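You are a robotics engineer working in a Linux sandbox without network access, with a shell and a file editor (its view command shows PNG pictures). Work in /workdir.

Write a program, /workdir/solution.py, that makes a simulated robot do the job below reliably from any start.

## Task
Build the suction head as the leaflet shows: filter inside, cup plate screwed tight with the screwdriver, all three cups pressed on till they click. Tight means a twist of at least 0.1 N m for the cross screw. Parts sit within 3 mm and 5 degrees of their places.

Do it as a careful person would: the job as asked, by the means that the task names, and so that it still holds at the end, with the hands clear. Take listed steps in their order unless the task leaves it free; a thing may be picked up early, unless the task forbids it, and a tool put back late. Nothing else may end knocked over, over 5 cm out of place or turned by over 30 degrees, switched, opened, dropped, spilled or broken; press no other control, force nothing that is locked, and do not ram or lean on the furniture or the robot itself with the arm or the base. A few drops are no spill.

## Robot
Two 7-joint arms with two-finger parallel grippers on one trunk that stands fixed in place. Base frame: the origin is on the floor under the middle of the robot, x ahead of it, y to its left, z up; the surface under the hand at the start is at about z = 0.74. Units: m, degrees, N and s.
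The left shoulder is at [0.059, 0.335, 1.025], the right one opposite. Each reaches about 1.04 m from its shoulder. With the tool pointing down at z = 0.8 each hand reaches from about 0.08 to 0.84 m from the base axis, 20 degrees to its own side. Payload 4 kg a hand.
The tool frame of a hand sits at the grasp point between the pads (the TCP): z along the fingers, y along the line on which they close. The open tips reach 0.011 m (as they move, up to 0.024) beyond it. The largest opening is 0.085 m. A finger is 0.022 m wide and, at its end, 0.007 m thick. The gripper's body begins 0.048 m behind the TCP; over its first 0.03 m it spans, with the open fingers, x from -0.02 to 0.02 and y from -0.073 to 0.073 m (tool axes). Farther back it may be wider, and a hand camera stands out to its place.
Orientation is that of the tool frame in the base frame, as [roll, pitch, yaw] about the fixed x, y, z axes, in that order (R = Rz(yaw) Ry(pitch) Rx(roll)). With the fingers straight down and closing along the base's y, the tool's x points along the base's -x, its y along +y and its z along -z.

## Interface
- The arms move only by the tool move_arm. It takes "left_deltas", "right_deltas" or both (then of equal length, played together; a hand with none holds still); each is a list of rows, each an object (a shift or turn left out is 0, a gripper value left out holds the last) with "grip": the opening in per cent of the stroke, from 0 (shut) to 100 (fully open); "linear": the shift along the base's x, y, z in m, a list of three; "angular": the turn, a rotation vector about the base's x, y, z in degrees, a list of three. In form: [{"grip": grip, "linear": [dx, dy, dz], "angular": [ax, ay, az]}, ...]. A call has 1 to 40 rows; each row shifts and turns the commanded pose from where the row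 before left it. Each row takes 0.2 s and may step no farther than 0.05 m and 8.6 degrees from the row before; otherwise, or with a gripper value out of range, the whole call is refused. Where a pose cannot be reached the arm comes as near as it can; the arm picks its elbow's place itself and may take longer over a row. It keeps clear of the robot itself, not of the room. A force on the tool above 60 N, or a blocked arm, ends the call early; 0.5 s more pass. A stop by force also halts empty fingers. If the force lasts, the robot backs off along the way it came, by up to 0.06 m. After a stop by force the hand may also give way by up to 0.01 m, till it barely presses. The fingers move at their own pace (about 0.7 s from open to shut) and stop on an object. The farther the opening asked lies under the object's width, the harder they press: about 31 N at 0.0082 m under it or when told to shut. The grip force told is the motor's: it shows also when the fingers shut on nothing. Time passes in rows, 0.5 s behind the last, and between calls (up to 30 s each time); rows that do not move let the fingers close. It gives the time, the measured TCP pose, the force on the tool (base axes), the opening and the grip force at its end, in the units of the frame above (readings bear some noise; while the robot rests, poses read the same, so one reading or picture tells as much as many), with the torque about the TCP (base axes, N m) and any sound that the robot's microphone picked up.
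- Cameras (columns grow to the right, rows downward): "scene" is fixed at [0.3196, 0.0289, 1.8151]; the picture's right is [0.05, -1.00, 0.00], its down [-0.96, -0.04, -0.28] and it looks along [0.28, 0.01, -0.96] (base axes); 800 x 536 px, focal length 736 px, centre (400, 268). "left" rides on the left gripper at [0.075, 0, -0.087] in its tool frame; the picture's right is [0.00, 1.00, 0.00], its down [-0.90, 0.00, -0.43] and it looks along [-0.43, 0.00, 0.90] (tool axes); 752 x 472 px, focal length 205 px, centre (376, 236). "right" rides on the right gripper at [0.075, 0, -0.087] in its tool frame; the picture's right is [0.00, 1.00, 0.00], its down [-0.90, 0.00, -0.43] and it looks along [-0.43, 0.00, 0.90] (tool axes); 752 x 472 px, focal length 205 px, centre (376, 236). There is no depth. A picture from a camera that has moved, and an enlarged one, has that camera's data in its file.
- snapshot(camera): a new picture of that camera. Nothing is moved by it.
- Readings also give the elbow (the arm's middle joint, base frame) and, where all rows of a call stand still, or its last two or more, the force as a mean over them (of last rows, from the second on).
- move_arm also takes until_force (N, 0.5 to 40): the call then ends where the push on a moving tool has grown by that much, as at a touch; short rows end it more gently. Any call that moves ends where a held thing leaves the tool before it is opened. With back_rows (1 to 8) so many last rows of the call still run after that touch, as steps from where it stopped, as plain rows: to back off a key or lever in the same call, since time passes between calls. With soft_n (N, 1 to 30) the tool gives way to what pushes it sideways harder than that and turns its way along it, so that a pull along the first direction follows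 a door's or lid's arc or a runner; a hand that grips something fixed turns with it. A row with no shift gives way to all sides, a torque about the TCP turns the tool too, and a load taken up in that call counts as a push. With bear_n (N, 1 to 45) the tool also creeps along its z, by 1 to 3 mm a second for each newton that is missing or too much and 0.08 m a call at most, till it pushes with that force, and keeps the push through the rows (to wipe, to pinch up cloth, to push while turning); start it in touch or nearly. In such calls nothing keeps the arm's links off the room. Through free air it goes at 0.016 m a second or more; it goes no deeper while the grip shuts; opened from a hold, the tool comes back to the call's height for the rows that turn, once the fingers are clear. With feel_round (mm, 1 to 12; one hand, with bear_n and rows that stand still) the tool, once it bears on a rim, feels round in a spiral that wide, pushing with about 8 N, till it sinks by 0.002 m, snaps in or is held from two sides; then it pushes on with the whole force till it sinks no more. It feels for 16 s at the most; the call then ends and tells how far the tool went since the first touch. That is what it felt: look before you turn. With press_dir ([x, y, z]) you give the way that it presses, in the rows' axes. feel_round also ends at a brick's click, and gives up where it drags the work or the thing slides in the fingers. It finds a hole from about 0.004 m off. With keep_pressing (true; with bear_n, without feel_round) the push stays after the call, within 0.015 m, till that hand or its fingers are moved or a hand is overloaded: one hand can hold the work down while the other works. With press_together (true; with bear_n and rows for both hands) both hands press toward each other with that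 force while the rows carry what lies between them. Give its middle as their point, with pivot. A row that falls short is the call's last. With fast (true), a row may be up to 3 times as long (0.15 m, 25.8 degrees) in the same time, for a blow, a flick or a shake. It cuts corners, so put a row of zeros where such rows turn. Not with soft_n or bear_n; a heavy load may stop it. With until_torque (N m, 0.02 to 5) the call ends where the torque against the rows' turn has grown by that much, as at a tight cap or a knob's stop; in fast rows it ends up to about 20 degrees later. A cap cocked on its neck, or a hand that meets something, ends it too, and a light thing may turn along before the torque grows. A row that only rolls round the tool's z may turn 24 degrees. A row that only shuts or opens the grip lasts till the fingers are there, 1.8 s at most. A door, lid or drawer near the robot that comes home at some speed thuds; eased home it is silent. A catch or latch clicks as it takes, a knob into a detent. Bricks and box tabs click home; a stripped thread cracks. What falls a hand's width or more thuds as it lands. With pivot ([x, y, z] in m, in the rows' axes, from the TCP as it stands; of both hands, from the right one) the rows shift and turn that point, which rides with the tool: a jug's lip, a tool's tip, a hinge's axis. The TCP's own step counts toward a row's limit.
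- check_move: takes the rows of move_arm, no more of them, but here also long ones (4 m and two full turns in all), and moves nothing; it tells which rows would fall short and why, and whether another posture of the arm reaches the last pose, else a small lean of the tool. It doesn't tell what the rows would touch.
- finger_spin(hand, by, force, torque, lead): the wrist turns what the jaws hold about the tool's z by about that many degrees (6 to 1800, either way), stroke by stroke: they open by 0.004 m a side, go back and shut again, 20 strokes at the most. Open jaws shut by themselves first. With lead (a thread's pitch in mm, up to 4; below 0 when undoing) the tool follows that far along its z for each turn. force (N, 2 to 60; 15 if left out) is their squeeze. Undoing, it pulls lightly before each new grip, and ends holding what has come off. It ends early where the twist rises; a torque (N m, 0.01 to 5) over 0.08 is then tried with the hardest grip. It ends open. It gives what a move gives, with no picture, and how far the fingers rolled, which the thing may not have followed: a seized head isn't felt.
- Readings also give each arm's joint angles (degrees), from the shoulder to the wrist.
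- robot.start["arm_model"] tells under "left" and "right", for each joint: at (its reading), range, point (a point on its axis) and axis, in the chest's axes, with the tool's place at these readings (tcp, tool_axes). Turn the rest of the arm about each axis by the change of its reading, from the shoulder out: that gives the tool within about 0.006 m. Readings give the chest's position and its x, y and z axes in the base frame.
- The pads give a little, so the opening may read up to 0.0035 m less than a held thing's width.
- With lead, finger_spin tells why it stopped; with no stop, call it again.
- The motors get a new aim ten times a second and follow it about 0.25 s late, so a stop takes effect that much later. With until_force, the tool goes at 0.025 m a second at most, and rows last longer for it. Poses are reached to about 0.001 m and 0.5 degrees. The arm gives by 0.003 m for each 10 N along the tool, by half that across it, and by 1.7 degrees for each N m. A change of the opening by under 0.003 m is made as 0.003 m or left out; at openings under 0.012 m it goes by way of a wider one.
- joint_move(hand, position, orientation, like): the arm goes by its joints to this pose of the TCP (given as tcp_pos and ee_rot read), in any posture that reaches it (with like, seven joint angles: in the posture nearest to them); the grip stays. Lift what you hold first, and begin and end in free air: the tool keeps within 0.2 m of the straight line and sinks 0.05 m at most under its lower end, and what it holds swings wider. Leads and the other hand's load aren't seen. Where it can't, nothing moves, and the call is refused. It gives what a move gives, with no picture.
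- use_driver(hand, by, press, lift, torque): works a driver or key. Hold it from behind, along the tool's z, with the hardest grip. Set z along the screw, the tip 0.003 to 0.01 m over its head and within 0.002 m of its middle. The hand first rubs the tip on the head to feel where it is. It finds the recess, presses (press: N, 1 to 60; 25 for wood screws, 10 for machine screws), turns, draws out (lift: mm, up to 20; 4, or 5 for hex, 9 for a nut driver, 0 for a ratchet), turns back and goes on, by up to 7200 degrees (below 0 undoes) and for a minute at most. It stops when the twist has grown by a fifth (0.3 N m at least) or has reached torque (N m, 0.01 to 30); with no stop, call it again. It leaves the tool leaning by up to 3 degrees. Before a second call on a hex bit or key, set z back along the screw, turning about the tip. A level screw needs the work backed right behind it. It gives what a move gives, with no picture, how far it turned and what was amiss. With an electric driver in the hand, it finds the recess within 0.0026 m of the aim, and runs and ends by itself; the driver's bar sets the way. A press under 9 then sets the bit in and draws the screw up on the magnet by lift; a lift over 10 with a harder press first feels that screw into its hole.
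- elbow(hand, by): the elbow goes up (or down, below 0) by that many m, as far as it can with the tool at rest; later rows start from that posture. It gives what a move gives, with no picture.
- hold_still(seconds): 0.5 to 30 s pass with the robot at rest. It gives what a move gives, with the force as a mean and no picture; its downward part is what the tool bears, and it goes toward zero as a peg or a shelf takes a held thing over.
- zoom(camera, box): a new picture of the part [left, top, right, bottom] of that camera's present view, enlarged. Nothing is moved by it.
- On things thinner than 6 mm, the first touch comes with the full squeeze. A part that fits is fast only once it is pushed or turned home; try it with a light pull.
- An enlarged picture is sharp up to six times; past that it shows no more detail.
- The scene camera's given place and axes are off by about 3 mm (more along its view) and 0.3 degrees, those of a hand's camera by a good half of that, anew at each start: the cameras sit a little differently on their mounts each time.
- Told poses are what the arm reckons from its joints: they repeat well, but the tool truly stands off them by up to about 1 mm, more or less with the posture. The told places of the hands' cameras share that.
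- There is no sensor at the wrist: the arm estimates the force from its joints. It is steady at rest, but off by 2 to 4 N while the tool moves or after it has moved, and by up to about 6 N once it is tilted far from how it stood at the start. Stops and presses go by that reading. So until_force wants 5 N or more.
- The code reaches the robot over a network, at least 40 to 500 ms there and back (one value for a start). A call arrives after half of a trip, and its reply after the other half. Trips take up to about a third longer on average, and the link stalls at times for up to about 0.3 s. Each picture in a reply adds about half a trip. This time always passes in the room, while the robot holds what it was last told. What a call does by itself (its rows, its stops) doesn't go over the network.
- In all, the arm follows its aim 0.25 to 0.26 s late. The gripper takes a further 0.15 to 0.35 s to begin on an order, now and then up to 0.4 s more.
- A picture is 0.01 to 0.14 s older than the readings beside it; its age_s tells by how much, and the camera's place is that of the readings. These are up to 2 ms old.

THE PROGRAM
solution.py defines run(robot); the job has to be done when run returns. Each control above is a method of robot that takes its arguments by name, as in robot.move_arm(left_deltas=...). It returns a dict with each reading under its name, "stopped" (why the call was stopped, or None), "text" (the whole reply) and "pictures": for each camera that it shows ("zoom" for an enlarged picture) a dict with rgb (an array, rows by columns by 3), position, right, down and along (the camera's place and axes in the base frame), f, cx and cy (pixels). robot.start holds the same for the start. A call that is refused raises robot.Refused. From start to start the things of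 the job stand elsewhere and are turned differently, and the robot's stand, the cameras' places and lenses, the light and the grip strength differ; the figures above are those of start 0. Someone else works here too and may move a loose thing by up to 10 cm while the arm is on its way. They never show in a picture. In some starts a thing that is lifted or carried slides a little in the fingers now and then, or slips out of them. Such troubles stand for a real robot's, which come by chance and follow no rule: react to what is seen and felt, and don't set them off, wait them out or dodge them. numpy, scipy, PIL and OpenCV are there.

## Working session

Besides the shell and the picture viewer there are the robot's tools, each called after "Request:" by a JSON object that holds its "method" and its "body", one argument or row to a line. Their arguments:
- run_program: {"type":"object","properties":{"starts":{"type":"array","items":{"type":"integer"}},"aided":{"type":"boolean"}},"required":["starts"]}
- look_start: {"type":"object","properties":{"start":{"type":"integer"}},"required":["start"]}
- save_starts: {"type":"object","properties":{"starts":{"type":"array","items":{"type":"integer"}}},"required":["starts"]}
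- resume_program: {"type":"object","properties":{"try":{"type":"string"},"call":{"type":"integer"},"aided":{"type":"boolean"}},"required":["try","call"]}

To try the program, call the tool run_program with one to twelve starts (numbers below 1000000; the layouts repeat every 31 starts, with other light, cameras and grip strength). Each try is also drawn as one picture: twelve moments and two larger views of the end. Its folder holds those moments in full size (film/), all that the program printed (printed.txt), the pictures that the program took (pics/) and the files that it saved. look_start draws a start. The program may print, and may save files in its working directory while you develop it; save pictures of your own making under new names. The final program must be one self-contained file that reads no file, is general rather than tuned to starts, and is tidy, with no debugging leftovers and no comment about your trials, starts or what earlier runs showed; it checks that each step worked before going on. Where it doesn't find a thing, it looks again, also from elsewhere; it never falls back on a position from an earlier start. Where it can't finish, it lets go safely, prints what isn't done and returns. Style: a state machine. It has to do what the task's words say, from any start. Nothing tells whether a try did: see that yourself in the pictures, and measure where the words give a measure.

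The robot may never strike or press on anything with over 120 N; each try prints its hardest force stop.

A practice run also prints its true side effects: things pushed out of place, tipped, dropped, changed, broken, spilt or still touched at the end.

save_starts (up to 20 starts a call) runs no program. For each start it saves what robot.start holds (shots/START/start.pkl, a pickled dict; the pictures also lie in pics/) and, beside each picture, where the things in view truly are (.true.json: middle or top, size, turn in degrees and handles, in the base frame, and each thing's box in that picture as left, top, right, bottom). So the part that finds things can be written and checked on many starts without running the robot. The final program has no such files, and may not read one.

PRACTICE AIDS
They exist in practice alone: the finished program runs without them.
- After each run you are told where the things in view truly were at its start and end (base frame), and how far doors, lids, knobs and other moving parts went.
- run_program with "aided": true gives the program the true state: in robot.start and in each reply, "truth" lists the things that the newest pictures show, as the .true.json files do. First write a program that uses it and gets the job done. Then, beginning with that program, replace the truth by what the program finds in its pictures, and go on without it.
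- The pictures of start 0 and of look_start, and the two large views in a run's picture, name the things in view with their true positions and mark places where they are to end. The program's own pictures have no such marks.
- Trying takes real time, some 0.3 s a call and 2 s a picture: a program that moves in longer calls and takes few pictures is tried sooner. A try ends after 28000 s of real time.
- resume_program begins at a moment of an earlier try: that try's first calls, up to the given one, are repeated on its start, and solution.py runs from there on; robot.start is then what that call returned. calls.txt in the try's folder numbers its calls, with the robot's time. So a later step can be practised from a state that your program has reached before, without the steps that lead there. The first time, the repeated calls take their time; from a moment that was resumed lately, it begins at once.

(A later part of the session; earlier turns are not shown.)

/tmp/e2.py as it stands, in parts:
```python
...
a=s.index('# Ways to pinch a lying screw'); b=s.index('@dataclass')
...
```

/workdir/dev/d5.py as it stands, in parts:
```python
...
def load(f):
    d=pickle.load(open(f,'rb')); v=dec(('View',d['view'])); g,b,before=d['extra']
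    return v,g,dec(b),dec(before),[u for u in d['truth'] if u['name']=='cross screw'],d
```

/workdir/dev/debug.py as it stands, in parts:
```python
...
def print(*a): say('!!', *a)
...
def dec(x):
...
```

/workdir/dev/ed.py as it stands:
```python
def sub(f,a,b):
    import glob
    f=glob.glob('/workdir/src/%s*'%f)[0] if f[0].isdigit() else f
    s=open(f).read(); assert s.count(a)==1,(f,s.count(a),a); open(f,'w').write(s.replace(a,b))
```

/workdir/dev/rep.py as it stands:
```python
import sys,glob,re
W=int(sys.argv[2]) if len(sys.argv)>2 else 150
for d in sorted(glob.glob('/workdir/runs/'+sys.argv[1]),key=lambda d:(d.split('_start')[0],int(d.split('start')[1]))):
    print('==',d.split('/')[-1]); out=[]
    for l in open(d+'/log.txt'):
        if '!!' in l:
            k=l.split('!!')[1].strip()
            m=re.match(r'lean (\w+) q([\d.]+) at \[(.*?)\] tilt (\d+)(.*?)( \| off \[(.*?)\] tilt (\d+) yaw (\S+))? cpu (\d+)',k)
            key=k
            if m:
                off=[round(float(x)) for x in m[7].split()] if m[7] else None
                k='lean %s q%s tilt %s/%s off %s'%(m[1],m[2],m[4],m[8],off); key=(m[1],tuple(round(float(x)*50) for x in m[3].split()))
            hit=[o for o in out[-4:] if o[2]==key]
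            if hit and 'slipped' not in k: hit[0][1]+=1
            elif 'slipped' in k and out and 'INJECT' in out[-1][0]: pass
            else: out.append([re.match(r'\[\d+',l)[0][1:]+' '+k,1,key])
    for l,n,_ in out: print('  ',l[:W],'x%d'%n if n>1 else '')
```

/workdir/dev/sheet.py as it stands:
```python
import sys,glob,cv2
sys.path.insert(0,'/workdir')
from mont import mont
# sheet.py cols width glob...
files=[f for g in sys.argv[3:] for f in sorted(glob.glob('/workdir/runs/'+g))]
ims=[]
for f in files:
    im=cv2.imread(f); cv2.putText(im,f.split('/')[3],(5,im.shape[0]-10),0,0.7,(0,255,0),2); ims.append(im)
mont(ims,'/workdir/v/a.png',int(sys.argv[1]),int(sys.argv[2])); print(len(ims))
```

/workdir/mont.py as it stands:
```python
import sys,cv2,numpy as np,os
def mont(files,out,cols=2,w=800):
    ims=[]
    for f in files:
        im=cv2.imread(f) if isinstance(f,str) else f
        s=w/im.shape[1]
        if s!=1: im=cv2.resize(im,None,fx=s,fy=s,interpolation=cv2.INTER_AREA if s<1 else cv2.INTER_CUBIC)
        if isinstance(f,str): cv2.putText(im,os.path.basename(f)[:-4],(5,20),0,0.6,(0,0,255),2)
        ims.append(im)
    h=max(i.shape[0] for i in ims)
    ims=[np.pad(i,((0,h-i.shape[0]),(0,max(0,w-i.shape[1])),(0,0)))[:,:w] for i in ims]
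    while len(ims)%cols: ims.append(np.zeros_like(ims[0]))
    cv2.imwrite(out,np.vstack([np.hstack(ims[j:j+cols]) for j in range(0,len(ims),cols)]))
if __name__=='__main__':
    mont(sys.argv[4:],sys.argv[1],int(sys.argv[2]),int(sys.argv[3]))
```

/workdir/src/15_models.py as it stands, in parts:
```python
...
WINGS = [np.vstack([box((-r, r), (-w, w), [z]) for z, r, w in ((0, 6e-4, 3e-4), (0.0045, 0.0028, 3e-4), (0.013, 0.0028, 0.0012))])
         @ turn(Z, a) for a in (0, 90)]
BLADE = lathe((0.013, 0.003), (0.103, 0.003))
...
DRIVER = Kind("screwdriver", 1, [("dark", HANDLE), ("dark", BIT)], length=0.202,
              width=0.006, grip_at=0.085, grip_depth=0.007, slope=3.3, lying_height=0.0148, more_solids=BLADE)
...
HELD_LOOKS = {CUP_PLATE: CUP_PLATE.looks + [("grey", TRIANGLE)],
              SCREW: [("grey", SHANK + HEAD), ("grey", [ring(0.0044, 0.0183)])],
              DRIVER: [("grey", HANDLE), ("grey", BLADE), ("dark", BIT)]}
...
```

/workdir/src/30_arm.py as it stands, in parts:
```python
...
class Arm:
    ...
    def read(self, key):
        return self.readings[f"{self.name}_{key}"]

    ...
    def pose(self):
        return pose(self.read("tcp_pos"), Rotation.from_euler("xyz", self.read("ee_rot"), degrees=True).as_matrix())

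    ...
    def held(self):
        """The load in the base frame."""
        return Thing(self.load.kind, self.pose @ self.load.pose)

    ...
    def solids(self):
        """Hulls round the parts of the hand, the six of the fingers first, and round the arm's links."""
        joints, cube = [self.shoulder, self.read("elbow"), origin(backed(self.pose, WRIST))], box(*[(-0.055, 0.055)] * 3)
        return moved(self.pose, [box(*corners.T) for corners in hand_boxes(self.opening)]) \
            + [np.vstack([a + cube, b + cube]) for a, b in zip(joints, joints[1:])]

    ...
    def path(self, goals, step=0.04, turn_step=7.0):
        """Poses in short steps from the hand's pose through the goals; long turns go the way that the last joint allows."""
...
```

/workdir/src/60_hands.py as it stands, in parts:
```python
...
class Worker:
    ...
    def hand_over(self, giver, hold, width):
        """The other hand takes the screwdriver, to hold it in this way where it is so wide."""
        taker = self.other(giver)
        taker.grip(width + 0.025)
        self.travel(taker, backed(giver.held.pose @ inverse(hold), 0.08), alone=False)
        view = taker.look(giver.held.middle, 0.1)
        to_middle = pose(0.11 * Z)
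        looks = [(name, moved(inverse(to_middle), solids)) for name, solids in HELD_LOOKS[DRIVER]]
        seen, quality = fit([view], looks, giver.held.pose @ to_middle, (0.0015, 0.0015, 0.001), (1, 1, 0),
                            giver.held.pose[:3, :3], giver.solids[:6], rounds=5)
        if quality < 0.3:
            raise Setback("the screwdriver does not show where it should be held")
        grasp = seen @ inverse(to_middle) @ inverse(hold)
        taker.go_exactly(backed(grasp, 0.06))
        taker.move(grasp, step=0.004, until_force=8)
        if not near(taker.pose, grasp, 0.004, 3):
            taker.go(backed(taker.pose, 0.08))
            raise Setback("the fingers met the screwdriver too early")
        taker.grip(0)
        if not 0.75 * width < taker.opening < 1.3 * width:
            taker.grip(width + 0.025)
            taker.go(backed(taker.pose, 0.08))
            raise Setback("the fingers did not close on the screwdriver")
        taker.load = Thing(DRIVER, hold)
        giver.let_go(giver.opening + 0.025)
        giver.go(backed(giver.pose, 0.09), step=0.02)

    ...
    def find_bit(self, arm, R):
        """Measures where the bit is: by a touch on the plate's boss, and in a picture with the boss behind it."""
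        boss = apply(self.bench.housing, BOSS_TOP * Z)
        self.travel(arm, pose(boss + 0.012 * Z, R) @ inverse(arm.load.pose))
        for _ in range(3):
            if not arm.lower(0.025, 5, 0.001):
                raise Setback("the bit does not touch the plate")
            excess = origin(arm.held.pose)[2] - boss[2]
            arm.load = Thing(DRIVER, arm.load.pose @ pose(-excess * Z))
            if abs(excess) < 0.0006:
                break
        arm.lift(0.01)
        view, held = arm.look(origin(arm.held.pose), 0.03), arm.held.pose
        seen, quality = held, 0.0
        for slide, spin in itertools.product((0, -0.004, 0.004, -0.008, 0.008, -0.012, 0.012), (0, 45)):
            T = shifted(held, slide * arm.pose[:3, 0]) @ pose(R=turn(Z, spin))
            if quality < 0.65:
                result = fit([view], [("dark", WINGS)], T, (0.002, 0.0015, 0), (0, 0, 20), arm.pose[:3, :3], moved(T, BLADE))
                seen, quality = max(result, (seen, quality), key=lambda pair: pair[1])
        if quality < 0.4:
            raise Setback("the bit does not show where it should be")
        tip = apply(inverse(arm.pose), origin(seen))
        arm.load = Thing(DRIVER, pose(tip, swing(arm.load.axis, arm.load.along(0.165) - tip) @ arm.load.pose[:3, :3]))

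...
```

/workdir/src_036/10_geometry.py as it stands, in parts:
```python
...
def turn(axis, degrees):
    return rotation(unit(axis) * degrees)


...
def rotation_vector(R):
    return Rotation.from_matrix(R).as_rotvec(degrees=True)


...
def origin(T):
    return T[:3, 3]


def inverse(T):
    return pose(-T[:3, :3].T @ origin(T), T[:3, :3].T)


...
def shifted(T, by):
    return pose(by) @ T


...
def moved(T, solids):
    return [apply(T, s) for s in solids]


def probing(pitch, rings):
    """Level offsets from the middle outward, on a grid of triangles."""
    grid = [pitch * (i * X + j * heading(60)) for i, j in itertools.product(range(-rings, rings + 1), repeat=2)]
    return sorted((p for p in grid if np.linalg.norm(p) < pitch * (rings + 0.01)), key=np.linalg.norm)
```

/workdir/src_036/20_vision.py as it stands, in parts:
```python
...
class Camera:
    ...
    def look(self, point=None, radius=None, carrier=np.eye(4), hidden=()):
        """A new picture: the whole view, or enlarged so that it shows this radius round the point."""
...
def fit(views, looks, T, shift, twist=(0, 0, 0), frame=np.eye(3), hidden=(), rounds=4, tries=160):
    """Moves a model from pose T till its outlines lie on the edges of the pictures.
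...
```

Request:
{"method": "run_program", "body": {
  "starts": [6,47,51,62,64,67,98,110,130,131,167,168],
  "aided": true
}}

```text
start 6: the program ran to its end; ended at 2141 s after 951 calls; force stops 0; side effects: none; picture: runs/043_start6/film.png
truly, at the start (base frame, m): air filter middle [0.584, 0.269, 0.759], turned 113.0 degrees; cup plate middle [0.576, 0.437, 0.755], turned -150.0 degrees; cross screw middle [0.755, 0.054, 0.744], turned 133.0 degrees; suction cup middle [0.636, -0.246, 0.758], turned 116.0 degrees; suction cup middle [0.652, 0.25, 0.758], turned -58.0 degrees; suction cup middle [0.594, 0.013, 0.758], turned 21.0 degrees; cross screwdriver middle [0.487, -0.062, 0.755], turned -59.0 degrees
truly, at the end (base frame, m): air filter middle [0.6, 0.14, 0.81], turned 158.0 degrees; cup plate middle [0.585, 0.14, 0.83], turned -90.0 degrees; cross screw middle [0.6, 0.175, 0.818], turned 93.0 degrees; cross screw middle [0.6, 0.105, 0.818], turned -101.0 degrees; suction cup middle [0.542, 0.141, 0.846], turned -19.0 degrees; suction cup middle [0.629, 0.09, 0.846], turned -142.0 degrees; suction cup middle [0.629, 0.19, 0.847], turned 111.0 degrees

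start 47: the program ran to its end; ended at 2156 s after 1077 calls; force stops 0; side effects: none; picture: runs/043_start47/film.png
truly, at the start (base frame, m): air filter middle [0.601, 0.235, 0.759], turned 120.0 degrees; cup plate middle [0.529, 0.364, 0.755], turned -164.0 degrees; cross screw middle [0.714, -0.273, 0.744], turned -9.0 degrees; cross screw middle [0.431, 0.12, 0.744], turned 174.0 degrees; suction cup middle [0.534, 0.219, 0.758], turned 59.0 degrees; suction cup middle [0.744, -0.136, 0.758], turned 115.0 degrees; suction cup middle [0.614, -0.001, 0.758], turned -170.0 degrees; cross screwdriver middle [0.568, -0.188, 0.755], turned -55.0 degrees; leaflet middle [0.861, 0.216, 0.873], turned -93.0 degrees
truly, at the end (base frame, m): cup plate middle [0.585, 0.09, 0.83], turned -91.0 degrees; cross screw middle [0.6, 0.125, 0.818], turned 71.0 degrees; cross screw middle [0.6, 0.055, 0.818], turned -129.0 degrees; suction cup middle [0.63, 0.14, 0.846], turned -21.0 degrees; suction cup middle [0.542, 0.091, 0.846], turned -11.0 degrees; suction cup middle [0.629, 0.04, 0.846], turned 60.0 degrees

start 51: the program ran to its end; ended at 1696 s after 870 calls; force stops 0; side effects: none; picture: runs/043_start51/film.png
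truly, at the start (base frame, m): air filter middle [0.737, 0.277, 0.759], turned -175.0 degrees; cup plate middle [0.71, 0.394, 0.755], turned -93.0 degrees; cross screw middle [0.736, 0.053, 0.744], turned 104.0 degrees; cross screw middle [0.768, 0.132, 0.744], turned 97.0 degrees; suction cup middle [0.684, -0.046, 0.77], turned -178.0 degrees; suction cup middle [0.777, -0.184, 0.758], turned 172.0 degrees; suction cup middle [0.555, 0.018, 0.758], turned -109.0 degrees; cross screwdriver middle [0.505, -0.16, 0.755], turned -90.0 degrees
truly, at the end (base frame, m): air filter middle [0.65, 0.09, 0.81], turned 87.0 degrees; cup plate middle [0.635, 0.091, 0.83], turned -91.0 degrees; cross screw middle [0.65, 0.125, 0.818], turned 85.0 degrees; cross screw middle [0.65, 0.055, 0.818], turned -99.0 degrees; suction cup middle [0.592, 0.091, 0.846], turned 36.0 degrees; suction cup middle [0.679, 0.04, 0.846], turned 159.0 degrees; suction cup middle [0.68, 0.14, 0.846], turned -1.0 degrees

start 62: the program ran to its end; ended at 3577 s after 1846 calls; force stops 0; side effects: none; picture: runs/043_start62/film.png
truly, at the start (base frame, m): air filter middle [0.667, 0.181, 0.759], turned -29.0 degrees; cup plate middle [0.606, 0.457, 0.755], turned -56.0 degrees; cross screw middle [0.722, -0.047, 0.744], turned -29.0 degrees; cross screw middle [0.665, -0.007, 0.744], turned 11.0 degrees; suction cup middle [0.644, -0.278, 0.758], turned 32.0 degrees; suction cup middle [0.727, 0.158, 0.758], turned 92.0 degrees; suction cup middle [0.705, -0.194, 0.758], turned -172.0 degrees; cross screwdriver middle [0.551, -0.128, 0.755], turned -81.0 degrees
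truly, at the end (base frame, m): cup plate middle [0.585, 0.09, 0.83], turned -90.0 degrees; cross screw middle [0.6, 0.055, 0.818], turned 73.0 degrees; cross screw middle [0.6, 0.125, 0.818], turned 93.0 degrees; suction cup middle [0.542, 0.09, 0.846], turned 20.0 degrees; suction cup middle [0.629, 0.14, 0.846], turned 180.0 degrees; suction cup middle [0.629, 0.04, 0.847], turned -167.0 degrees

start 64: the program ran to its end; ended at 2037 s after 926 calls; force stops 0; side effects: none; picture: runs/043_start64/film.png
truly, at the start (base frame, m): air filter middle [0.743, 0.203, 0.759], turned -152.0 degrees; cup plate middle [0.496, 0.133, 0.755], turned 95.0 degrees; cross screw middle [0.69, 0.14, 0.744], turned -111.0 degrees; cross screw middle [0.647, -0.328, 0.744], turned -74.0 degrees; suction cup middle [0.753, 0.137, 0.758], turned -82.0 degrees; suction cup middle [0.477, -0.003, 0.758], turned -123.0 degrees; suction cup middle [0.707, -0.287, 0.758], turned -116.0 degrees; cross screwdriver middle [0.525, -0.177, 0.755], turned -66.0 degrees
truly, at the end (base frame, m): air filter middle [0.6, 0.04, 0.81], turned 123.0 degrees; cup plate middle [0.585, 0.04, 0.83], turned -90.0 degrees; cross screw middle [0.6, 0.005, 0.818], turned -125.0 degrees; cross screw middle [0.6, 0.075, 0.818], turned 111.0 degrees; suction cup middle [0.629, 0.09, 0.846], turned 78.0 degrees; suction cup middle [0.542, 0.041, 0.846], turned 159.0 degrees; suction cup middle [0.629, -0.01, 0.846], turned 144.0 degrees

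start 67: the program ran to its end; ended at 2457 s after 1208 calls; force stops 0; side effects: none; picture: runs/043_start67/film.png
truly, at the start (base frame, m): air filter middle [0.714, 0.265, 0.759], turned -138.0 degrees; cup plate middle [0.684, 0.53, 0.755], turned -91.0 degrees; cross screw middle [0.533, -0.074, 0.744], turned 120.0 degrees; cross screw middle [0.733, 0.124, 0.744], turned 154.0 degrees; suction cup middle [0.747, -0.019, 0.758], turned -118.0 degrees; suction cup middle [0.677, 0.12, 0.758], turned 30.0 degrees; suction cup middle [0.715, -0.132, 0.758], turned -43.0 degrees; cross screwdriver middle [0.396, 0.013, 0.755], turned -96.0 degrees
truly, at the end (base frame, m): air filter middle [0.6, 0.191, 0.81], turned -92.0 degrees; cup plate middle [0.585, 0.19, 0.83], turned -90.0 degrees; cross screw middle [0.6, 0.225, 0.818], turned 60.0 degrees; cross screw middle [0.6, 0.155, 0.818], turned -129.0 degrees; suction cup middle [0.747, -0.019, 0.758], turned -118.0 degrees; suction cup middle [0.428, 0.239, 0.758], turned -84.0 degrees; suction cup middle [0.715, -0.132, 0.758], turned -43.0 degrees; short divider middle [0.465, -0.885, 0.769], turned -90.0 degrees; short divider middle [0.515, -0.885, 0.769], turned -90.0 degrees

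start 98: the program ran to its end; ended at 2043 s after 922 calls; force stops 0; side effects: none; picture: runs/043_start98/film.png
truly, at the start (base frame, m): air filter middle [0.714, 0.265, 0.759], turned -138.0 degrees; cup plate middle [0.684, 0.53, 0.755], turned -91.0 degrees; cross screw middle [0.533, -0.074, 0.744], turned 120.0 degrees; cross screw middle [0.733, 0.124, 0.744], turned 154.0 degrees; suction cup middle [0.747, -0.019, 0.758], turned -118.0 degrees; suction cup middle [0.677, 0.12, 0.758], turned 30.0 degrees; suction cup middle [0.715, -0.132, 0.758], turned -43.0 degrees; cross screwdriver middle [0.396, 0.013, 0.755], turned -96.0 degrees
truly, at the end (base frame, m): air filter middle [0.6, 0.191, 0.81], turned -131.0 degrees; cup plate middle [0.585, 0.19, 0.83], turned -90.0 degrees; cross screw middle [0.6, 0.225, 0.818], turned 69.0 degrees; cross screw middle [0.6, 0.155, 0.818], turned -87.0 degrees; suction cup middle [0.629, 0.24, 0.846], turned 130.0 degrees; suction cup middle [0.542, 0.191, 0.846], turned -158.0 degrees; suction cup middle [0.629, 0.14, 0.846], turned -94.0 degrees; short divider middle [0.465, -0.885, 0.769], turned -90.0 degrees; short divider middle [0.515, -0.885, 0.769], turned -90.0 degrees

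start 110: the program ran to its end; ended at 2132 s after 1007 calls; force stops 0; side effects: none; picture: runs/043_start110/film.png
truly, at the start (base frame, m): air filter middle [0.694, 0.11, 0.759], turned -130.0 degrees; cup plate middle [0.721, 0.413, 0.755], turned 39.0 degrees; cross screw middle [0.656, 0.207, 0.744], turned 128.0 degrees; cross screw middle [0.662, -0.265, 0.744], turned -127.0 degrees; suction cup middle [0.728, 0.002, 0.758], turned -112.0 degrees; suction cup middle [0.567, 0.003, 0.758], turned 127.0 degrees; suction cup middle [0.682, -0.121, 0.77], turned -105.0 degrees; cross screwdriver middle [0.474, -0.157, 0.755], turned -120.0 degrees
truly, at the end (base frame, m): air filter middle [0.6, 0.091, 0.81], turned -158.0 degrees; cup plate middle [0.585, 0.091, 0.83], turned -90.0 degrees; cross screw middle [0.6, 0.125, 0.818], turned 73.0 degrees; cross screw middle [0.6, 0.055, 0.818], turned -94.0 degrees; suction cup middle [0.629, 0.141, 0.846], turned 155.0 degrees; suction cup middle [0.542, 0.091, 0.846], turned 81.0 degrees; suction cup middle [0.629, 0.041, 0.847], turned -111.0 degrees

start 130: the program ran to its end; ended at 1951 s after 982 calls; force stops 0; side effects: none; picture: runs/043_start130/film.png
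truly, at the start (base frame, m): air filter middle [0.584, 0.269, 0.759], turned 113.0 degrees; cup plate middle [0.576, 0.437, 0.755], turned -150.0 degrees; cross screw middle [0.73, -0.072, 0.744], turned -46.0 degrees; cross screw middle [0.755, 0.054, 0.744], turned 133.0 degrees; suction cup middle [0.636, -0.246, 0.758], turned 116.0 degrees; suction cup middle [0.652, 0.25, 0.758], turned -58.0 degrees; suction cup middle [0.594, 0.013, 0.758], turned 21.0 degrees; cross screwdriver middle [0.487, -0.062, 0.755], turned -59.0 degrees
truly, at the end (base frame, m): air filter middle [0.6, 0.14, 0.81], turned 84.0 degrees; cup plate middle [0.585, 0.141, 0.83], turned -90.0 degrees; cross screw middle [0.6, 0.175, 0.818], turned 61.0 degrees; cross screw middle [0.6, 0.105, 0.818], turned -95.0 degrees; suction cup middle [0.542, 0.141, 0.846], turned 130.0 degrees; suction cup middle [0.628, 0.09, 0.846], turned -111.0 degrees; suction cup middle [0.629, 0.19, 0.847], turned -3.0 degrees

start 131: the program ran to its end; ended at 2244 s after 1035 calls; force stops 0; side effects: none; picture: runs/043_start131/film.png
truly, at the start (base frame, m): air filter middle [0.741, 0.11, 0.759], turned -128.0 degrees; cup plate middle [0.663, 0.331, 0.755], turned -134.0 degrees; cross screw middle [0.831, -0.282, 0.744], turned -63.0 degrees; cross screw middle [0.768, -0.181, 0.744], turned 140.0 degrees; suction cup middle [0.665, -0.038, 0.758], turned -143.0 degrees; suction cup middle [0.676, -0.281, 0.758], turned 154.0 degrees; suction cup middle [0.689, -0.167, 0.77], turned -178.0 degrees; cross screwdriver middle [0.447, -0.095, 0.755], turned -72.0 degrees
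truly, at the end (base frame, m): cup plate middle [0.635, 0.09, 0.83], turned -90.0 degrees; cross screw middle [0.65, 0.055, 0.818], turned -136.0 degrees; cross screw middle [0.65, 0.125, 0.818], turned 121.0 degrees; suction cup middle [0.679, 0.14, 0.846], turned -12.0 degrees; suction cup middle [0.592, 0.091, 0.846], turned 140.0 degrees; suction cup middle [0.679, 0.04, 0.847], turned -131.0 degrees

start 167: the program ran to its end; ended at 4734 s after 2680 calls; force stops 0; side effects: none; picture: runs/043_start167/film.png
truly, at the start (base frame, m): air filter middle [0.657, 0.205, 0.759], turned -154.0 degrees; cup plate middle [0.675, 0.402, 0.755], turned -58.0 degrees; suction cup middle [0.749, -0.006, 0.758], turned -155.0 degrees; suction cup middle [0.701, 0.072, 0.758], turned 134.0 degrees; suction cup middle [0.567, -0.171, 0.758], turned 101.0 degrees; cross screwdriver middle [0.402, -0.06, 0.755], turned -57.0 degrees
truly, at the end (base frame, m): cup plate middle [0.585, 0.09, 0.83], turned -90.0 degrees; cross screw middle [0.6, 0.055, 0.824], turned -73.0 degrees; cross screw middle [0.677, -0.044, 0.756], turned -133.0 degrees; suction cup middle [0.749, -0.006, 0.758], turned -155.0 degrees; suction cup middle [0.429, 0.119, 0.758], turned 18.0 degrees; suction cup middle [0.567, -0.171, 0.758], turned 101.0 degrees

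start 168: the program ran to its end; ended at 5001 s after 2597 calls; force stops 0; side effects: none; picture: runs/043_start168/film.png
truly, at the start (base frame, m): air filter middle [0.538, 0.141, 0.759], turned 57.0 degrees; cup plate middle [0.727, 0.46, 0.755], turned -16.0 degrees; cross screw middle [0.742, 0.051, 0.744], turned -111.0 degrees; cross screw middle [0.627, 0.015, 0.744], turned 96.0 degrees; suction cup middle [0.702, 0.233, 0.758], turned 125.0 degrees; suction cup middle [0.76, 0.098, 0.758], turned -95.0 degrees; suction cup middle [0.664, -0.082, 0.77], turned -144.0 degrees; cross screwdriver middle [0.518, -0.1, 0.755], turned -87.0 degrees
truly, at the end (base frame, m): cup plate middle [0.635, 0.14, 0.83], turned -90.0 degrees; cross screw middle [0.65, 0.175, 0.824], turned 103.0 degrees; suction cup middle [0.4, 0.04, 0.758], turned -87.0 degrees; suction cup middle [0.459, 0.159, 0.758], turned 154.0 degrees; suction cup middle [0.399, -0.078, 0.758], turned 53.0 degrees
```

```bash
cd /workdir; python3 dev/rep.py '043*' 190 | grep -v lean | cut -c1-200 | head -230
```

```text
== 043_start6
   951 The suction head is built. 
== 043_start47
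   119 insert_filter: the filter is not where it was 
   219 clear_round_housing: the screw is not where it was 
   904 press_cup: the cup is not where it was 
   1077 The suction head is built. 
== 043_start51
   69 insert_filter: the filter is not where it was 
   870 The suction head is built. 
== 043_start62
   270 stand_screw: the screw slipped out of the right hand 
   277 LANDED [([0.035, -0.083, -0.071], 78), ([-0.0, 0.035, 0.009], 0)] 
   331 stand_screw: the fingers did not close on the screw x7
   768 stand_screw: the fingers did not close on the screw x3
   1077 stand_screw: the screw slipped out of the right hand 
   1082 LANDED [([-0.16, -0.035, -0.071], 78), ([-0.0, 0.035, 0.009], 0)] 
   1082 recover: the right hand was stopped: stopped in row 1 (right hand): the held thing left the tool; the commanded pose is now the measured one 
   1132 stand_screw: the screw slipped out of the right hand 
   1139 LANDED [([-0.097, -0.082, -0.071], 78), ([-0.0, 0.035, 0.009], 0)] 
   1748 press_cup: the cup sits askew in the fingers 
   1846 The suction head is built. 
== 043_start64
   96 insert_filter: the filter is not where it was 
   853 press_cup: there is no way to take the cup 
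   926 The suction head is built. 
== 043_start67
   241 seat_plate: the plate slipped out of the left hand 
   248 LANDED [([0.087, 0.345, -0.06], 0)] 
   428 stand_screw: the screw slipped out of the left hand 
   435 LANDED [([0.0, 0.034, 0.009], 0), ([-0.049, -0.216, -0.071], 78)] 
   862 return_driver: the screwdriver does not show where it should be held x24
   1208 Not done: 3 x cup not in place. 
== 043_start98
   922 The suction head is built. 
== 043_start110
   311 stand_screw: the screw sits askew in the fingers 
   1007 The suction head is built. 
== 043_start130
   982 The suction head is built. 
== 043_start131
   85 insert_filter: the filter is not where it was 
   257 stand_screw: the screw is not where it was 
   1035 The suction head is built. 
== 043_start167
   313 seat_plate: the plate slipped out of the left hand 
   320 LANDED [([0.045, 0.207, -0.06], 0)] 
   478 stand_screw: the screw slipped out of the right hand 
   484 LANDED [([0.0, -0.035, 0.009], 0), ([0.077, -0.134, -0.059], 78)] 
   725 stand_screw: the screw is not where it was 
   1050 stand_screw: the screw is not where it was 
   1460 stand_screw: no screw is to be seen 
   1774 stand_screw: the screw is not where it was 
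   2169 stand_screw: no screw is to be seen 
   2374 stand_screw: the screw is not where it was 
   2675 stand_screw: the screw is not where it was 
   2680 Not done: 1 x screw not in place. 
   2680 Not done: 3 x cup not in place. 
   2680 Not done: 2 x screw not tight. 
== 043_start168
   199 clear_round_housing: the screw slipped out of the left hand 
   205 LANDED [([-0.003, -0.079, -0.071], 78), ([-0.023, -0.126, -0.071], 78)] 
   360 clear_round_housing: the fingers did not close on the screw 
   540 clear_round_housing: the fingers did not close on the screw 
   821 stand_screw: the screw is not where it was 
   991 stand_screw: the fingers did not close on the screw 
   1152 stand_screw: the fingers did not close on the screw 
   1305 stand_screw: the screw is not where it was 
   1622 stand_screw: the screw is not where it was 
   1837 stand_screw: the screw is not where it was 
   2109 stand_screw: the screw is not where it was 
   2592 stand_screw: no screw is to be seen 
   2597 Not done: 1 x screw not in place. 
   2597 Not done: 3 x cup not in place. 
   2597 Not done: 2 x screw not tight. 
```

```bash
cd /workdir; grep -v check_move runs/043_start67/log.txt | awk -F'[][ ]' '$2>=500 && $2<=900' | cut -c1-220 | grep -v "twist\|touch" | head -50; ls runs/043_start67/dbg | grep hand_over | head -5; python3 dev/sheet.py 3 660 $(ls runs/043_start67/dbg/*hand_over*.jpg | head -3 | sed 's/runs\///')
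```

```text
[504 968s]   fit in confirm q0.68 moved [-1.4  0.3  0. ] [0. 0. 0.] to [0.5988 0.226  0.815 ]
[505 968s]   fit in confirm q0.72 moved [-0.6 -0.3  0. ] [0. 0. 0.] to [0.5988 0.1555 0.815 ]
[505 968s] STATE take_driver
[514 987s]   see(hand) screwdriver q0.55 at [0.3954 0.0132 0.7548] tilt 87 | off [-0.6  0.2 -0.2] tilt 0 yaw -96.0
[514 987s]  grasp screwdriver right [ 0.3937 -0.0026  0.7708] yaw -96 lean 0@-180 open 0.022 cost -1.6
[524 1005s]   closed 0.0059 off [0.4 0.2 0.3] q [20.0, 49.9, -39.2, 101.0, 43.3, 44.9, 2.6]
[534 1025s]   fit in hand_over q0.53 moved [-1.4  3.4 -2.4] [ 0.5 -0.2  0.2] to [0.4187 0.0207 0.8808]
[544 1044s] STATE tighten
[554 1068s]   bit [ -0.1  -1.1 158.1] q [0.66] lean 0 [26.3, 36.7, 24.3, 62.8, -14.4, 83.4, -116.4]
[558 1074s]   fit in find_head q0.69 moved [-0.2 -0.3  0. ] [0. 0. 0.] to [0.6    0.2254 0.815 ]
[564 1085s]   bit [ -0.2  -0.7 158.1] q [0.73] lean 0 [26.5, 36.2, 24.3, 63.6, -14.2, 82.4, -116.0]
[581 1129s]   bit [ -0.7  -0.3 155.9] q [0.74] lean 0 [25.7, 36.5, 22.6, 63.1, -13.0, 82.7, -117.2]
[596 1170s]   bit [ -0.9   0.5 156.1] q [0.72] lean 0 [25.1, 36.6, 21.4, 62.6, -12.3, 83.1, -117.6]
[612 1214s]   bit [ -2.1   0.  156.1] q [0.73] lean 0 [24.5, 36.9, 20.6, 62.0, -12.1, 83.7, -117.9]
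[628 1256s]   bit [ -0.4   0.3 156.1] q [0.74] lean 0 [24.6, 36.6, 20.2, 62.6, -11.5, 83.1, -117.9]
[644 1299s]   bit [ -1.    0.3 156.1] q [0.73] lean 0 [24.3, 36.3, 19.8, 63.0, -11.5, 82.6, -117.9]
[660 1343s]   bit [ -1.4   0.2 155.9] q [0.73] lean 0 [24.3, 36.4, 19.6, 62.8, -11.2, 82.7, -118.3]
[677 1399s]   bit [  0.8  -0.1 156.2] q [0.72] lean 0 [24.2, 36.5, 19.5, 62.5, -11.1, 83.0, -118.4]
[694 1455s]   bit [  0.8   0.2 156. ] q [0.75] lean 0 [24.0, 36.0, 19.2, 63.5, -11.2, 81.8, -118.3]
[698 1471s]    stop: stopped in row 23 (left hand): the torque grew by the amount asked; the commanded pose is now the measured one
[699 1472s]    stop: stopped in row 3 (left hand): the torque grew by the amount asked; the commanded pose is now the measured one
[701 1476s] STATE tighten
[707 1488s]   bit [  0.2  -0.4 156.2] q [0.75] lean 0 [22.7, 36.0, 17.3, 63.1, -10.6, 82.1, -111.3]
[711 1494s]   fit in find_head q0.72 moved [ 0.8 -0.4  0. ] [0. 0. 0.] to [0.6002 0.1554 0.815 ]
[717 1505s]   bit [  0.5   0.  156. ] q [0.74] lean 0 [23.4, 36.0, 17.9, 63.3, -10.2, 82.0, -112.6]
[733 1547s]   bit [  0.4   0.  156.1] q [0.75] lean 0 [23.5, 36.0, 18.2, 63.3, -10.7, 82.0, -111.7]
[749 1590s]   bit [  0.4  -0.  156.1] q [0.75] lean 0 [23.8, 36.2, 18.5, 63.0, -10.6, 82.4, -112.0]
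[765 1632s]   bit [ -0.    0.2 156.1] q [0.76] lean 0 [23.3, 36.2, 18.4, 62.9, -11.2, 82.5, -111.5]
[781 1675s]   bit [ -0.7  -0.3 156.3] q [0.7] lean 0 [23.4, 36.2, 18.4, 63.0, -11.1, 82.4, -111.8]
[797 1719s]   bit [ -0.9   0.1 155.9] q [0.75] lean 0 [23.6, 36.3, 18.4, 62.9, -10.6, 82.6, -111.6]
[813 1762s]   bit [ -0.9   0.1 156.1] q [0.76] lean 0 [23.7, 36.2, 18.5, 62.9, -10.5, 82.3, -111.9]
[830 1818s]   bit [ -1.3   0.3 156. ] q [0.76] lean 0 [23.6, 36.4, 18.3, 62.6, -10.6, 82.8, -112.2]
[847 1873s]   bit [ -2.2   0.7 156.1] q [0.76] lean 0 [22.7, 36.5, 16.7, 62.1, -9.4, 83.2, -112.6]
[852 1891s]    stop: stopped in row 24 (left hand): the torque grew by the amount asked; the commanded pose is now the measured one
[853 1892s]    stop: stopped in row 4 (left hand): the torque grew by the amount asked; the commanded pose is now the measured one
[855 1897s] STATE return_driver
[862 1910s]   fit in hand_over q0.09 moved [ 4.5 -0.2  0.7] [ 0.1  1.4 -1.4] to [0.425  0.0181 0.883 ]
[862 1910s] !! return_driver: the screwdriver does not show where it should be held
[867 1919s] STATE return_driver
[876 1932s]   fit in hand_over q0.10 moved [ 4.5 -0.5  2.5] [ 0.6  0.9 -0.9] to [0.4242 0.0167 0.8852]
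[876 1932s] !! return_driver: the screwdriver does not show where it should be held
[881 1940s] STATE return_driver
[890 1954s]   fit in hand_over q0.09 moved [ 4.5 -0.5  1.1] [-2.2  1.3 -1.4] to [0.4252 0.0173 0.8845]
[890 1954s] !! return_driver: the screwdriver does not show where it should be held
[895 1963s] STATE return_driver
076_hand_over.jpg
076_hand_over.pkl
099_hand_over.jpg
099_hand_over.pkl
100_hand_over.jpg
3
```

View /workdir/v/a.png

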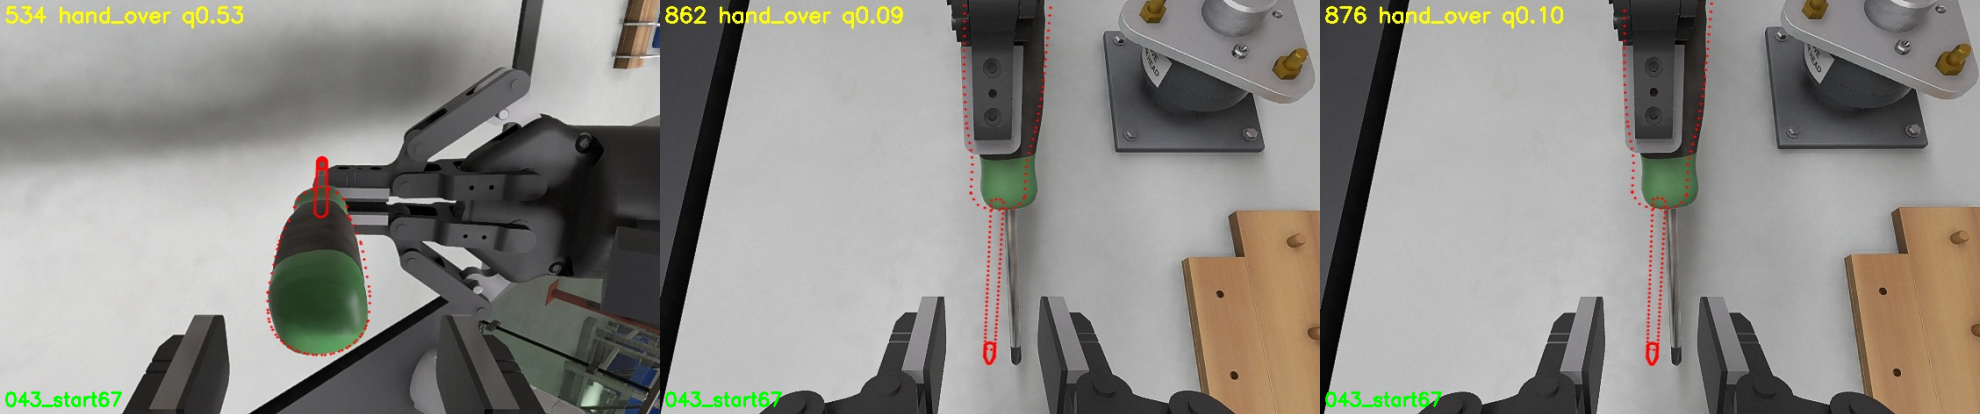

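```bash
cd /workdir; grep -h "fit in hand_over" runs/03[45]*/log.txt runs/043*/log.txt | grep -v "q0.09\|q0.1" | awk '{print $6}' | sort | uniq -c | tr '\n' ' '; echo;  grep -h "fit in hand_over" runs/03[45]*/log.txt runs/043*/log.txt | grep -v "q0.09\|q0.1"| cut -c12-90 | sort -k5 | head -20; cat dev/d5.py
```

```text
      1 q0.05       1 q0.07       1 q0.36       1 q0.40       1 q0.42       1 q0.44       1 q0.47       1 q0.50       2 q0.51       4 q0.52       5 q0.53       4 q0.54       6 q0.55       1 q0.56       7 q0.57       7 q0.58       6 q0.59       4 q0.60       4 q0.61       2 q0.62       2 q0.64 
  fit in hand_over q0.54 moved [ 0.1  2.9 -0.9] [ 0.1 -0.   0. ] to [0.4196 0.0
  fit in hand_over q0.47 moved [ 0.2  4.7 -1.7] [ 0.7  0.1 -0.1] to [0.4197 0.0
  fit in hand_over q0.44 moved [ 0.3  2.1 -1.9] [-0.   0.1 -0.1] to [0.4202 0.0
  fit in hand_over q0.42 moved [ 0.3  2.3 -2.5] [-0.6 -0.   0.1] to [0.4208 0.0
  fit in hand_over q0.57 moved [ 0.4  2.6 -2.4] [ 0.2 -0.1  0.1] to [0.4207 0.0
  fit in hand_over q0.64 moved [ 0.5  1.2 -1.6] [-0.2 -0.3  0.3] to [0.4215 0.0
   fit in hand_over q0.58 moved [ 0.5 -0.3  0.3] [-1.   1.2 -1.2] to [0.4202 0.
   fit in hand_over q0.60 moved [ 0.7 -0.8  0.1] [-1.   0.3 -0.3] to [0.4205 0.
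  fit in hand_over q0.60 moved [ 0.9  1.2 -0.6] [ 0.1 -0.1  0.1] to [0.4208 0.0
  fit in hand_over q0.57 moved [ 1.   2.3 -2.3] [ 0.2  0.2 -0.2] to [0.4204 0.0
  fit in hand_over q0.61 moved [ 1.1  1.9 -1.9] [ 0.2 -0.3  0.3] to [0.4214 0.0
  fit in hand_over q0.54 moved [ 1.1  2.4 -3. ] [-0.6  0.2 -0.2] to [0.4207 0.0
   fit in hand_over q0.58 moved [ 1.2 -0.8  0.4] [-1.   0.3 -0.3] to [0.4209 0.
   fit in hand_over q0.55 moved [ 1.9 -0.5 -0.1] [-0.7  0.2 -0.2] to [0.4216 0.
   fit in hand_over q0.53 moved [ 3.  -0.3 -1. ] [-0.  -0.1  0.1] to [0.422  0.
   fit in hand_over q0.52 moved [ 3.  -1.   0.6] [-0.8  0.9 -0.9] to [0.4223 0.
   fit in hand_over q0.58 moved [ 3.7 -0.3  0.3] [-0.8  1.  -1. ] to [0.4231 0.
   fit in hand_over q0.36 moved [ 4.5 -1.3  0.2] [-1.4 -0.2  0.2] to [0.425  0.
  fit in hand_over q0.53 moved [-0.1  2.6 -2.9] [ 0.  -0.7  0.7] to [0.4199 0.0
  fit in hand_over q0.56 moved [-0.1  2.7 -2.4] [ 0.2 -0.1  0.1] to [0.4204 0.0
exec(open('/workdir/dev/lib.py').read())
src=open('/workdir/dev/debug.py').read()
exec(src[src.index('def enc(x)'):src.index('def dump(')])
def load(f):
    d=pickle.load(open(f,'rb')); v=dec(('View',d['view'])); g,b,before=d['extra']
    return v,g,dec(b),dec(before),[u for u in d['truth'] if u['name']=='cross screw'],d
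```

```bash
cd /workdir; python3 - <<'E'
exec(open('/workdir/dev/ed.py').read())
s=open('src/20_vision.py').read()
s+='''

def best_fit(starts, fit_from, enough):
    """The best result of fitting from one pose after the other, till a result is good enough."""
    best = starts[0], 0.0
    for T in starts:
        best = max(best, fit_from(T), key=lambda result: result[1])
        if best[1] > enough:
            break
    return best
'''
open('src/20_vision.py','w').write(s)
sub('60', """        seen, quality = fit([view], looks, giver.held.pose @ to_middle, (0.0015, 0.0015, 0.001), (1, 1, 0),
                            giver.held.pose[:3, :3], giver.solids[:6], rounds=5)
""", """        starts = [giver.pose @ pose([x, 0, z]) @ giver.load.pose @ to_middle for x, z, _ in probing(0.006, 2)]
        seen, quality = best_fit(starts, lambda T: fit([view], looks, T, (0.0015, 0.0015, 0.001), (1.3, 1.3, 0),
                                                       T[:3, :3], giver.solids[:6], rounds=5), 0.52)
""")
sub('60', """        view, held = arm.look(origin(arm.held.pose), 0.03), arm.held.pose
        seen, quality = held, 0.0
        for slide, spin in itertools.product((0, -0.004, 0.004, -0.008, 0.008, -0.012, 0.012), (0, 45)):
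            T = shifted(held, slide * arm.pose[:3, 0]) @ pose(R=turn(Z, spin))
            if quality < 0.65:
                result = fit([view], [("dark", WINGS)], T, (0.002, 0.0015, 0), (0, 0, 20), arm.pose[:3, :3], moved(T, BLADE))
                seen, quality = max(result, (seen, quality), key=lambda pair: pair[1])
""", """        view = arm.look(origin(arm.held.pose), 0.03)
        starts = [arm.pose @ pose(slide * X) @ arm.load.pose @ pose(R=turn(Z, spin))
                  for slide in (0, -0.004, 0.004, -0.008, 0.008, -0.012, 0.012) for spin in (0, 45)]
        seen, quality = best_fit(starts, lambda T: fit([view], [("dark", WINGS)], T, (0.002, 0.0015, 0), (0, 0, 20),
                                                       arm.pose[:3, :3], moved(T, BLADE)), 0.65)
""")
E
cat > /tmp/t.py <<'E'
exec(open('/workdir/dev/d5.py').read())
import re
for f in sorted(glob.glob('/workdir/runs/043*/dbg/*hand_over.pkl'))[:200]:
    d=pickle.load(open(f,'rb')); v=dec(('View',d['view'])); T,a,k=d['extra']
    if 'start67' in f and int(os.path.basename(f)[:3])>101: continue
    looks = [(name, moved(inverse(pose(0.11*Z)), solids)) for name, solids in HELD_LOOKS[DRIVER]]
    back=v.position[2]>0.95 and abs(v.position[0]-0.42)<0.03
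    ax=(X,T[:3,2]) if back else (T[:3,2],X)
    starts=[shifted(T,x*ax[0]+z*ax[1]) for x,z,_ in probing(0.006,2)]
    t0=time.time()
    r=best_fit(starts,lambda T: fit([v],looks,T,(0.0015,0.0015,0.001),(1.3,1.3,0),T[:3,:3],a[3],rounds=5),0.52)
    print(f[14:],back,d['tag'],'-> %.2f'%r[1],((origin(r[0])-origin(T))*1000).round(1),rotation_vector(r[0][:3,:3]@T[:3,:3].T).round(1),'%.1fs'%(time.time()-t0))
E
python3 /tmp/t.py
```

```text
043_start110/dbg/052_hand_over.pkl False hand_over q0.47 -> 0.59 [-3.5  2.6 -0.5] [-1.4  1.3 -1.3] 0.5s
043_start110/dbg/076_hand_over.pkl True hand_over q0.61 -> 0.61 [-0.9  0.   0.1] [-1.3  0.  -0. ] 0.2s
043_start130/dbg/062_hand_over.pkl False hand_over q0.61 -> 0.61 [ 1.1  1.9 -1.9] [ 0.2 -0.3  0.3] 0.1s
043_start130/dbg/085_hand_over.pkl True hand_over q0.64 -> 0.64 [-0.9  0.9  0.3] [-1.   0.3 -0.3] 0.1s
043_start131/dbg/101_hand_over.pkl False hand_over q0.54 -> 0.54 [ 0.1  2.8 -1. ] [ 0.1 -0.   0. ] 0.2s
043_start131/dbg/123_hand_over.pkl True hand_over q0.52 -> 0.52 [-0.5  0.6  0.6] [-0.7  0.  -0. ] 2.7s
043_start47/dbg/069_hand_over.pkl False hand_over q0.44 -> 0.44 [-2.4 -1.4 -5.8] [-0.2 -0.4  0.4] 2.0s
043_start47/dbg/092_hand_over.pkl True hand_over q0.59 -> 0.60 [-1.3  2.2 -0.6] [-1.3 -0.7  0.7] 0.1s
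043_start51/dbg/047_hand_over.pkl False hand_over q0.51 -> 0.52 [3.6 7.9 4.3] [ 0.3  0.8 -0.8] 1.9s
043_start51/dbg/070_hand_over.pkl True hand_over q0.57 -> 0.57 [0.9 0.2 0.4] [-0.8 -0.   0. ] 0.1s
043_start6/dbg/046_hand_over.pkl False hand_over q0.61 -> 0.61 [-0.7  2.2 -1.2] [ 0.1  0.  -0. ] 0.1s
043_start6/dbg/069_hand_over.pkl True hand_over q0.58 -> 0.58 [ 2.  1. -0.] [-0.9 -0.   0. ] 0.1s
043_start62/dbg/214_hand_over.pkl False hand_over q0.54 -> 0.54 [-0.8  2.4 -2.9] [ 0.5 -0.5  0.5] 0.2s
043_start62/dbg/237_hand_over.pkl True hand_over q0.62 -> 0.62 [ 2.  -1.4  0.6] [-1.2  0.5 -0.5] 0.1s
043_start64/dbg/068_hand_over.pkl False hand_over q0.59 -> 0.59 [-0.8  2.3 -1.7] [ 0.4  0.1 -0.1] 0.2s
043_start64/dbg/091_hand_over.pkl True hand_over q0.55 -> 0.55 [2.4 0.1 0.5] [-1.   0.4 -0.4] 0.1s
043_start67/dbg/076_hand_over.pkl False hand_over q0.53 -> 0.53 [-1.4  3.4 -2.4] [ 0.5 -0.2  0.2] 0.2s
043_start67/dbg/099_hand_over.pkl True hand_over q0.09 -> 0.52 [ 9.7 -0.1  0.2] [-1.1 -2.7  2.7] 2.7s
043_start67/dbg/100_hand_over.pkl True hand_over q0.10 -> 0.52 [9.3 0.1 0.2] [-1.1 -2.7  2.7] 2.7s
043_start67/dbg/101_hand_over.pkl True hand_over q0.09 -> 0.50 [9.3 0.  0.2] [-1.1 -2.7  2.7] 2.7s
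043_start98/dbg/045_hand_over.pkl False hand_over q0.53 -> 0.53 [-0.1  2.6 -3. ] [ 0.  -0.7  0.7] 0.2s
043_start98/dbg/068_hand_over.pkl True hand_over q0.62 -> 0.62 [-0.3  0.   0.3] [-1.   0.5 -0.5] 0.1s
```

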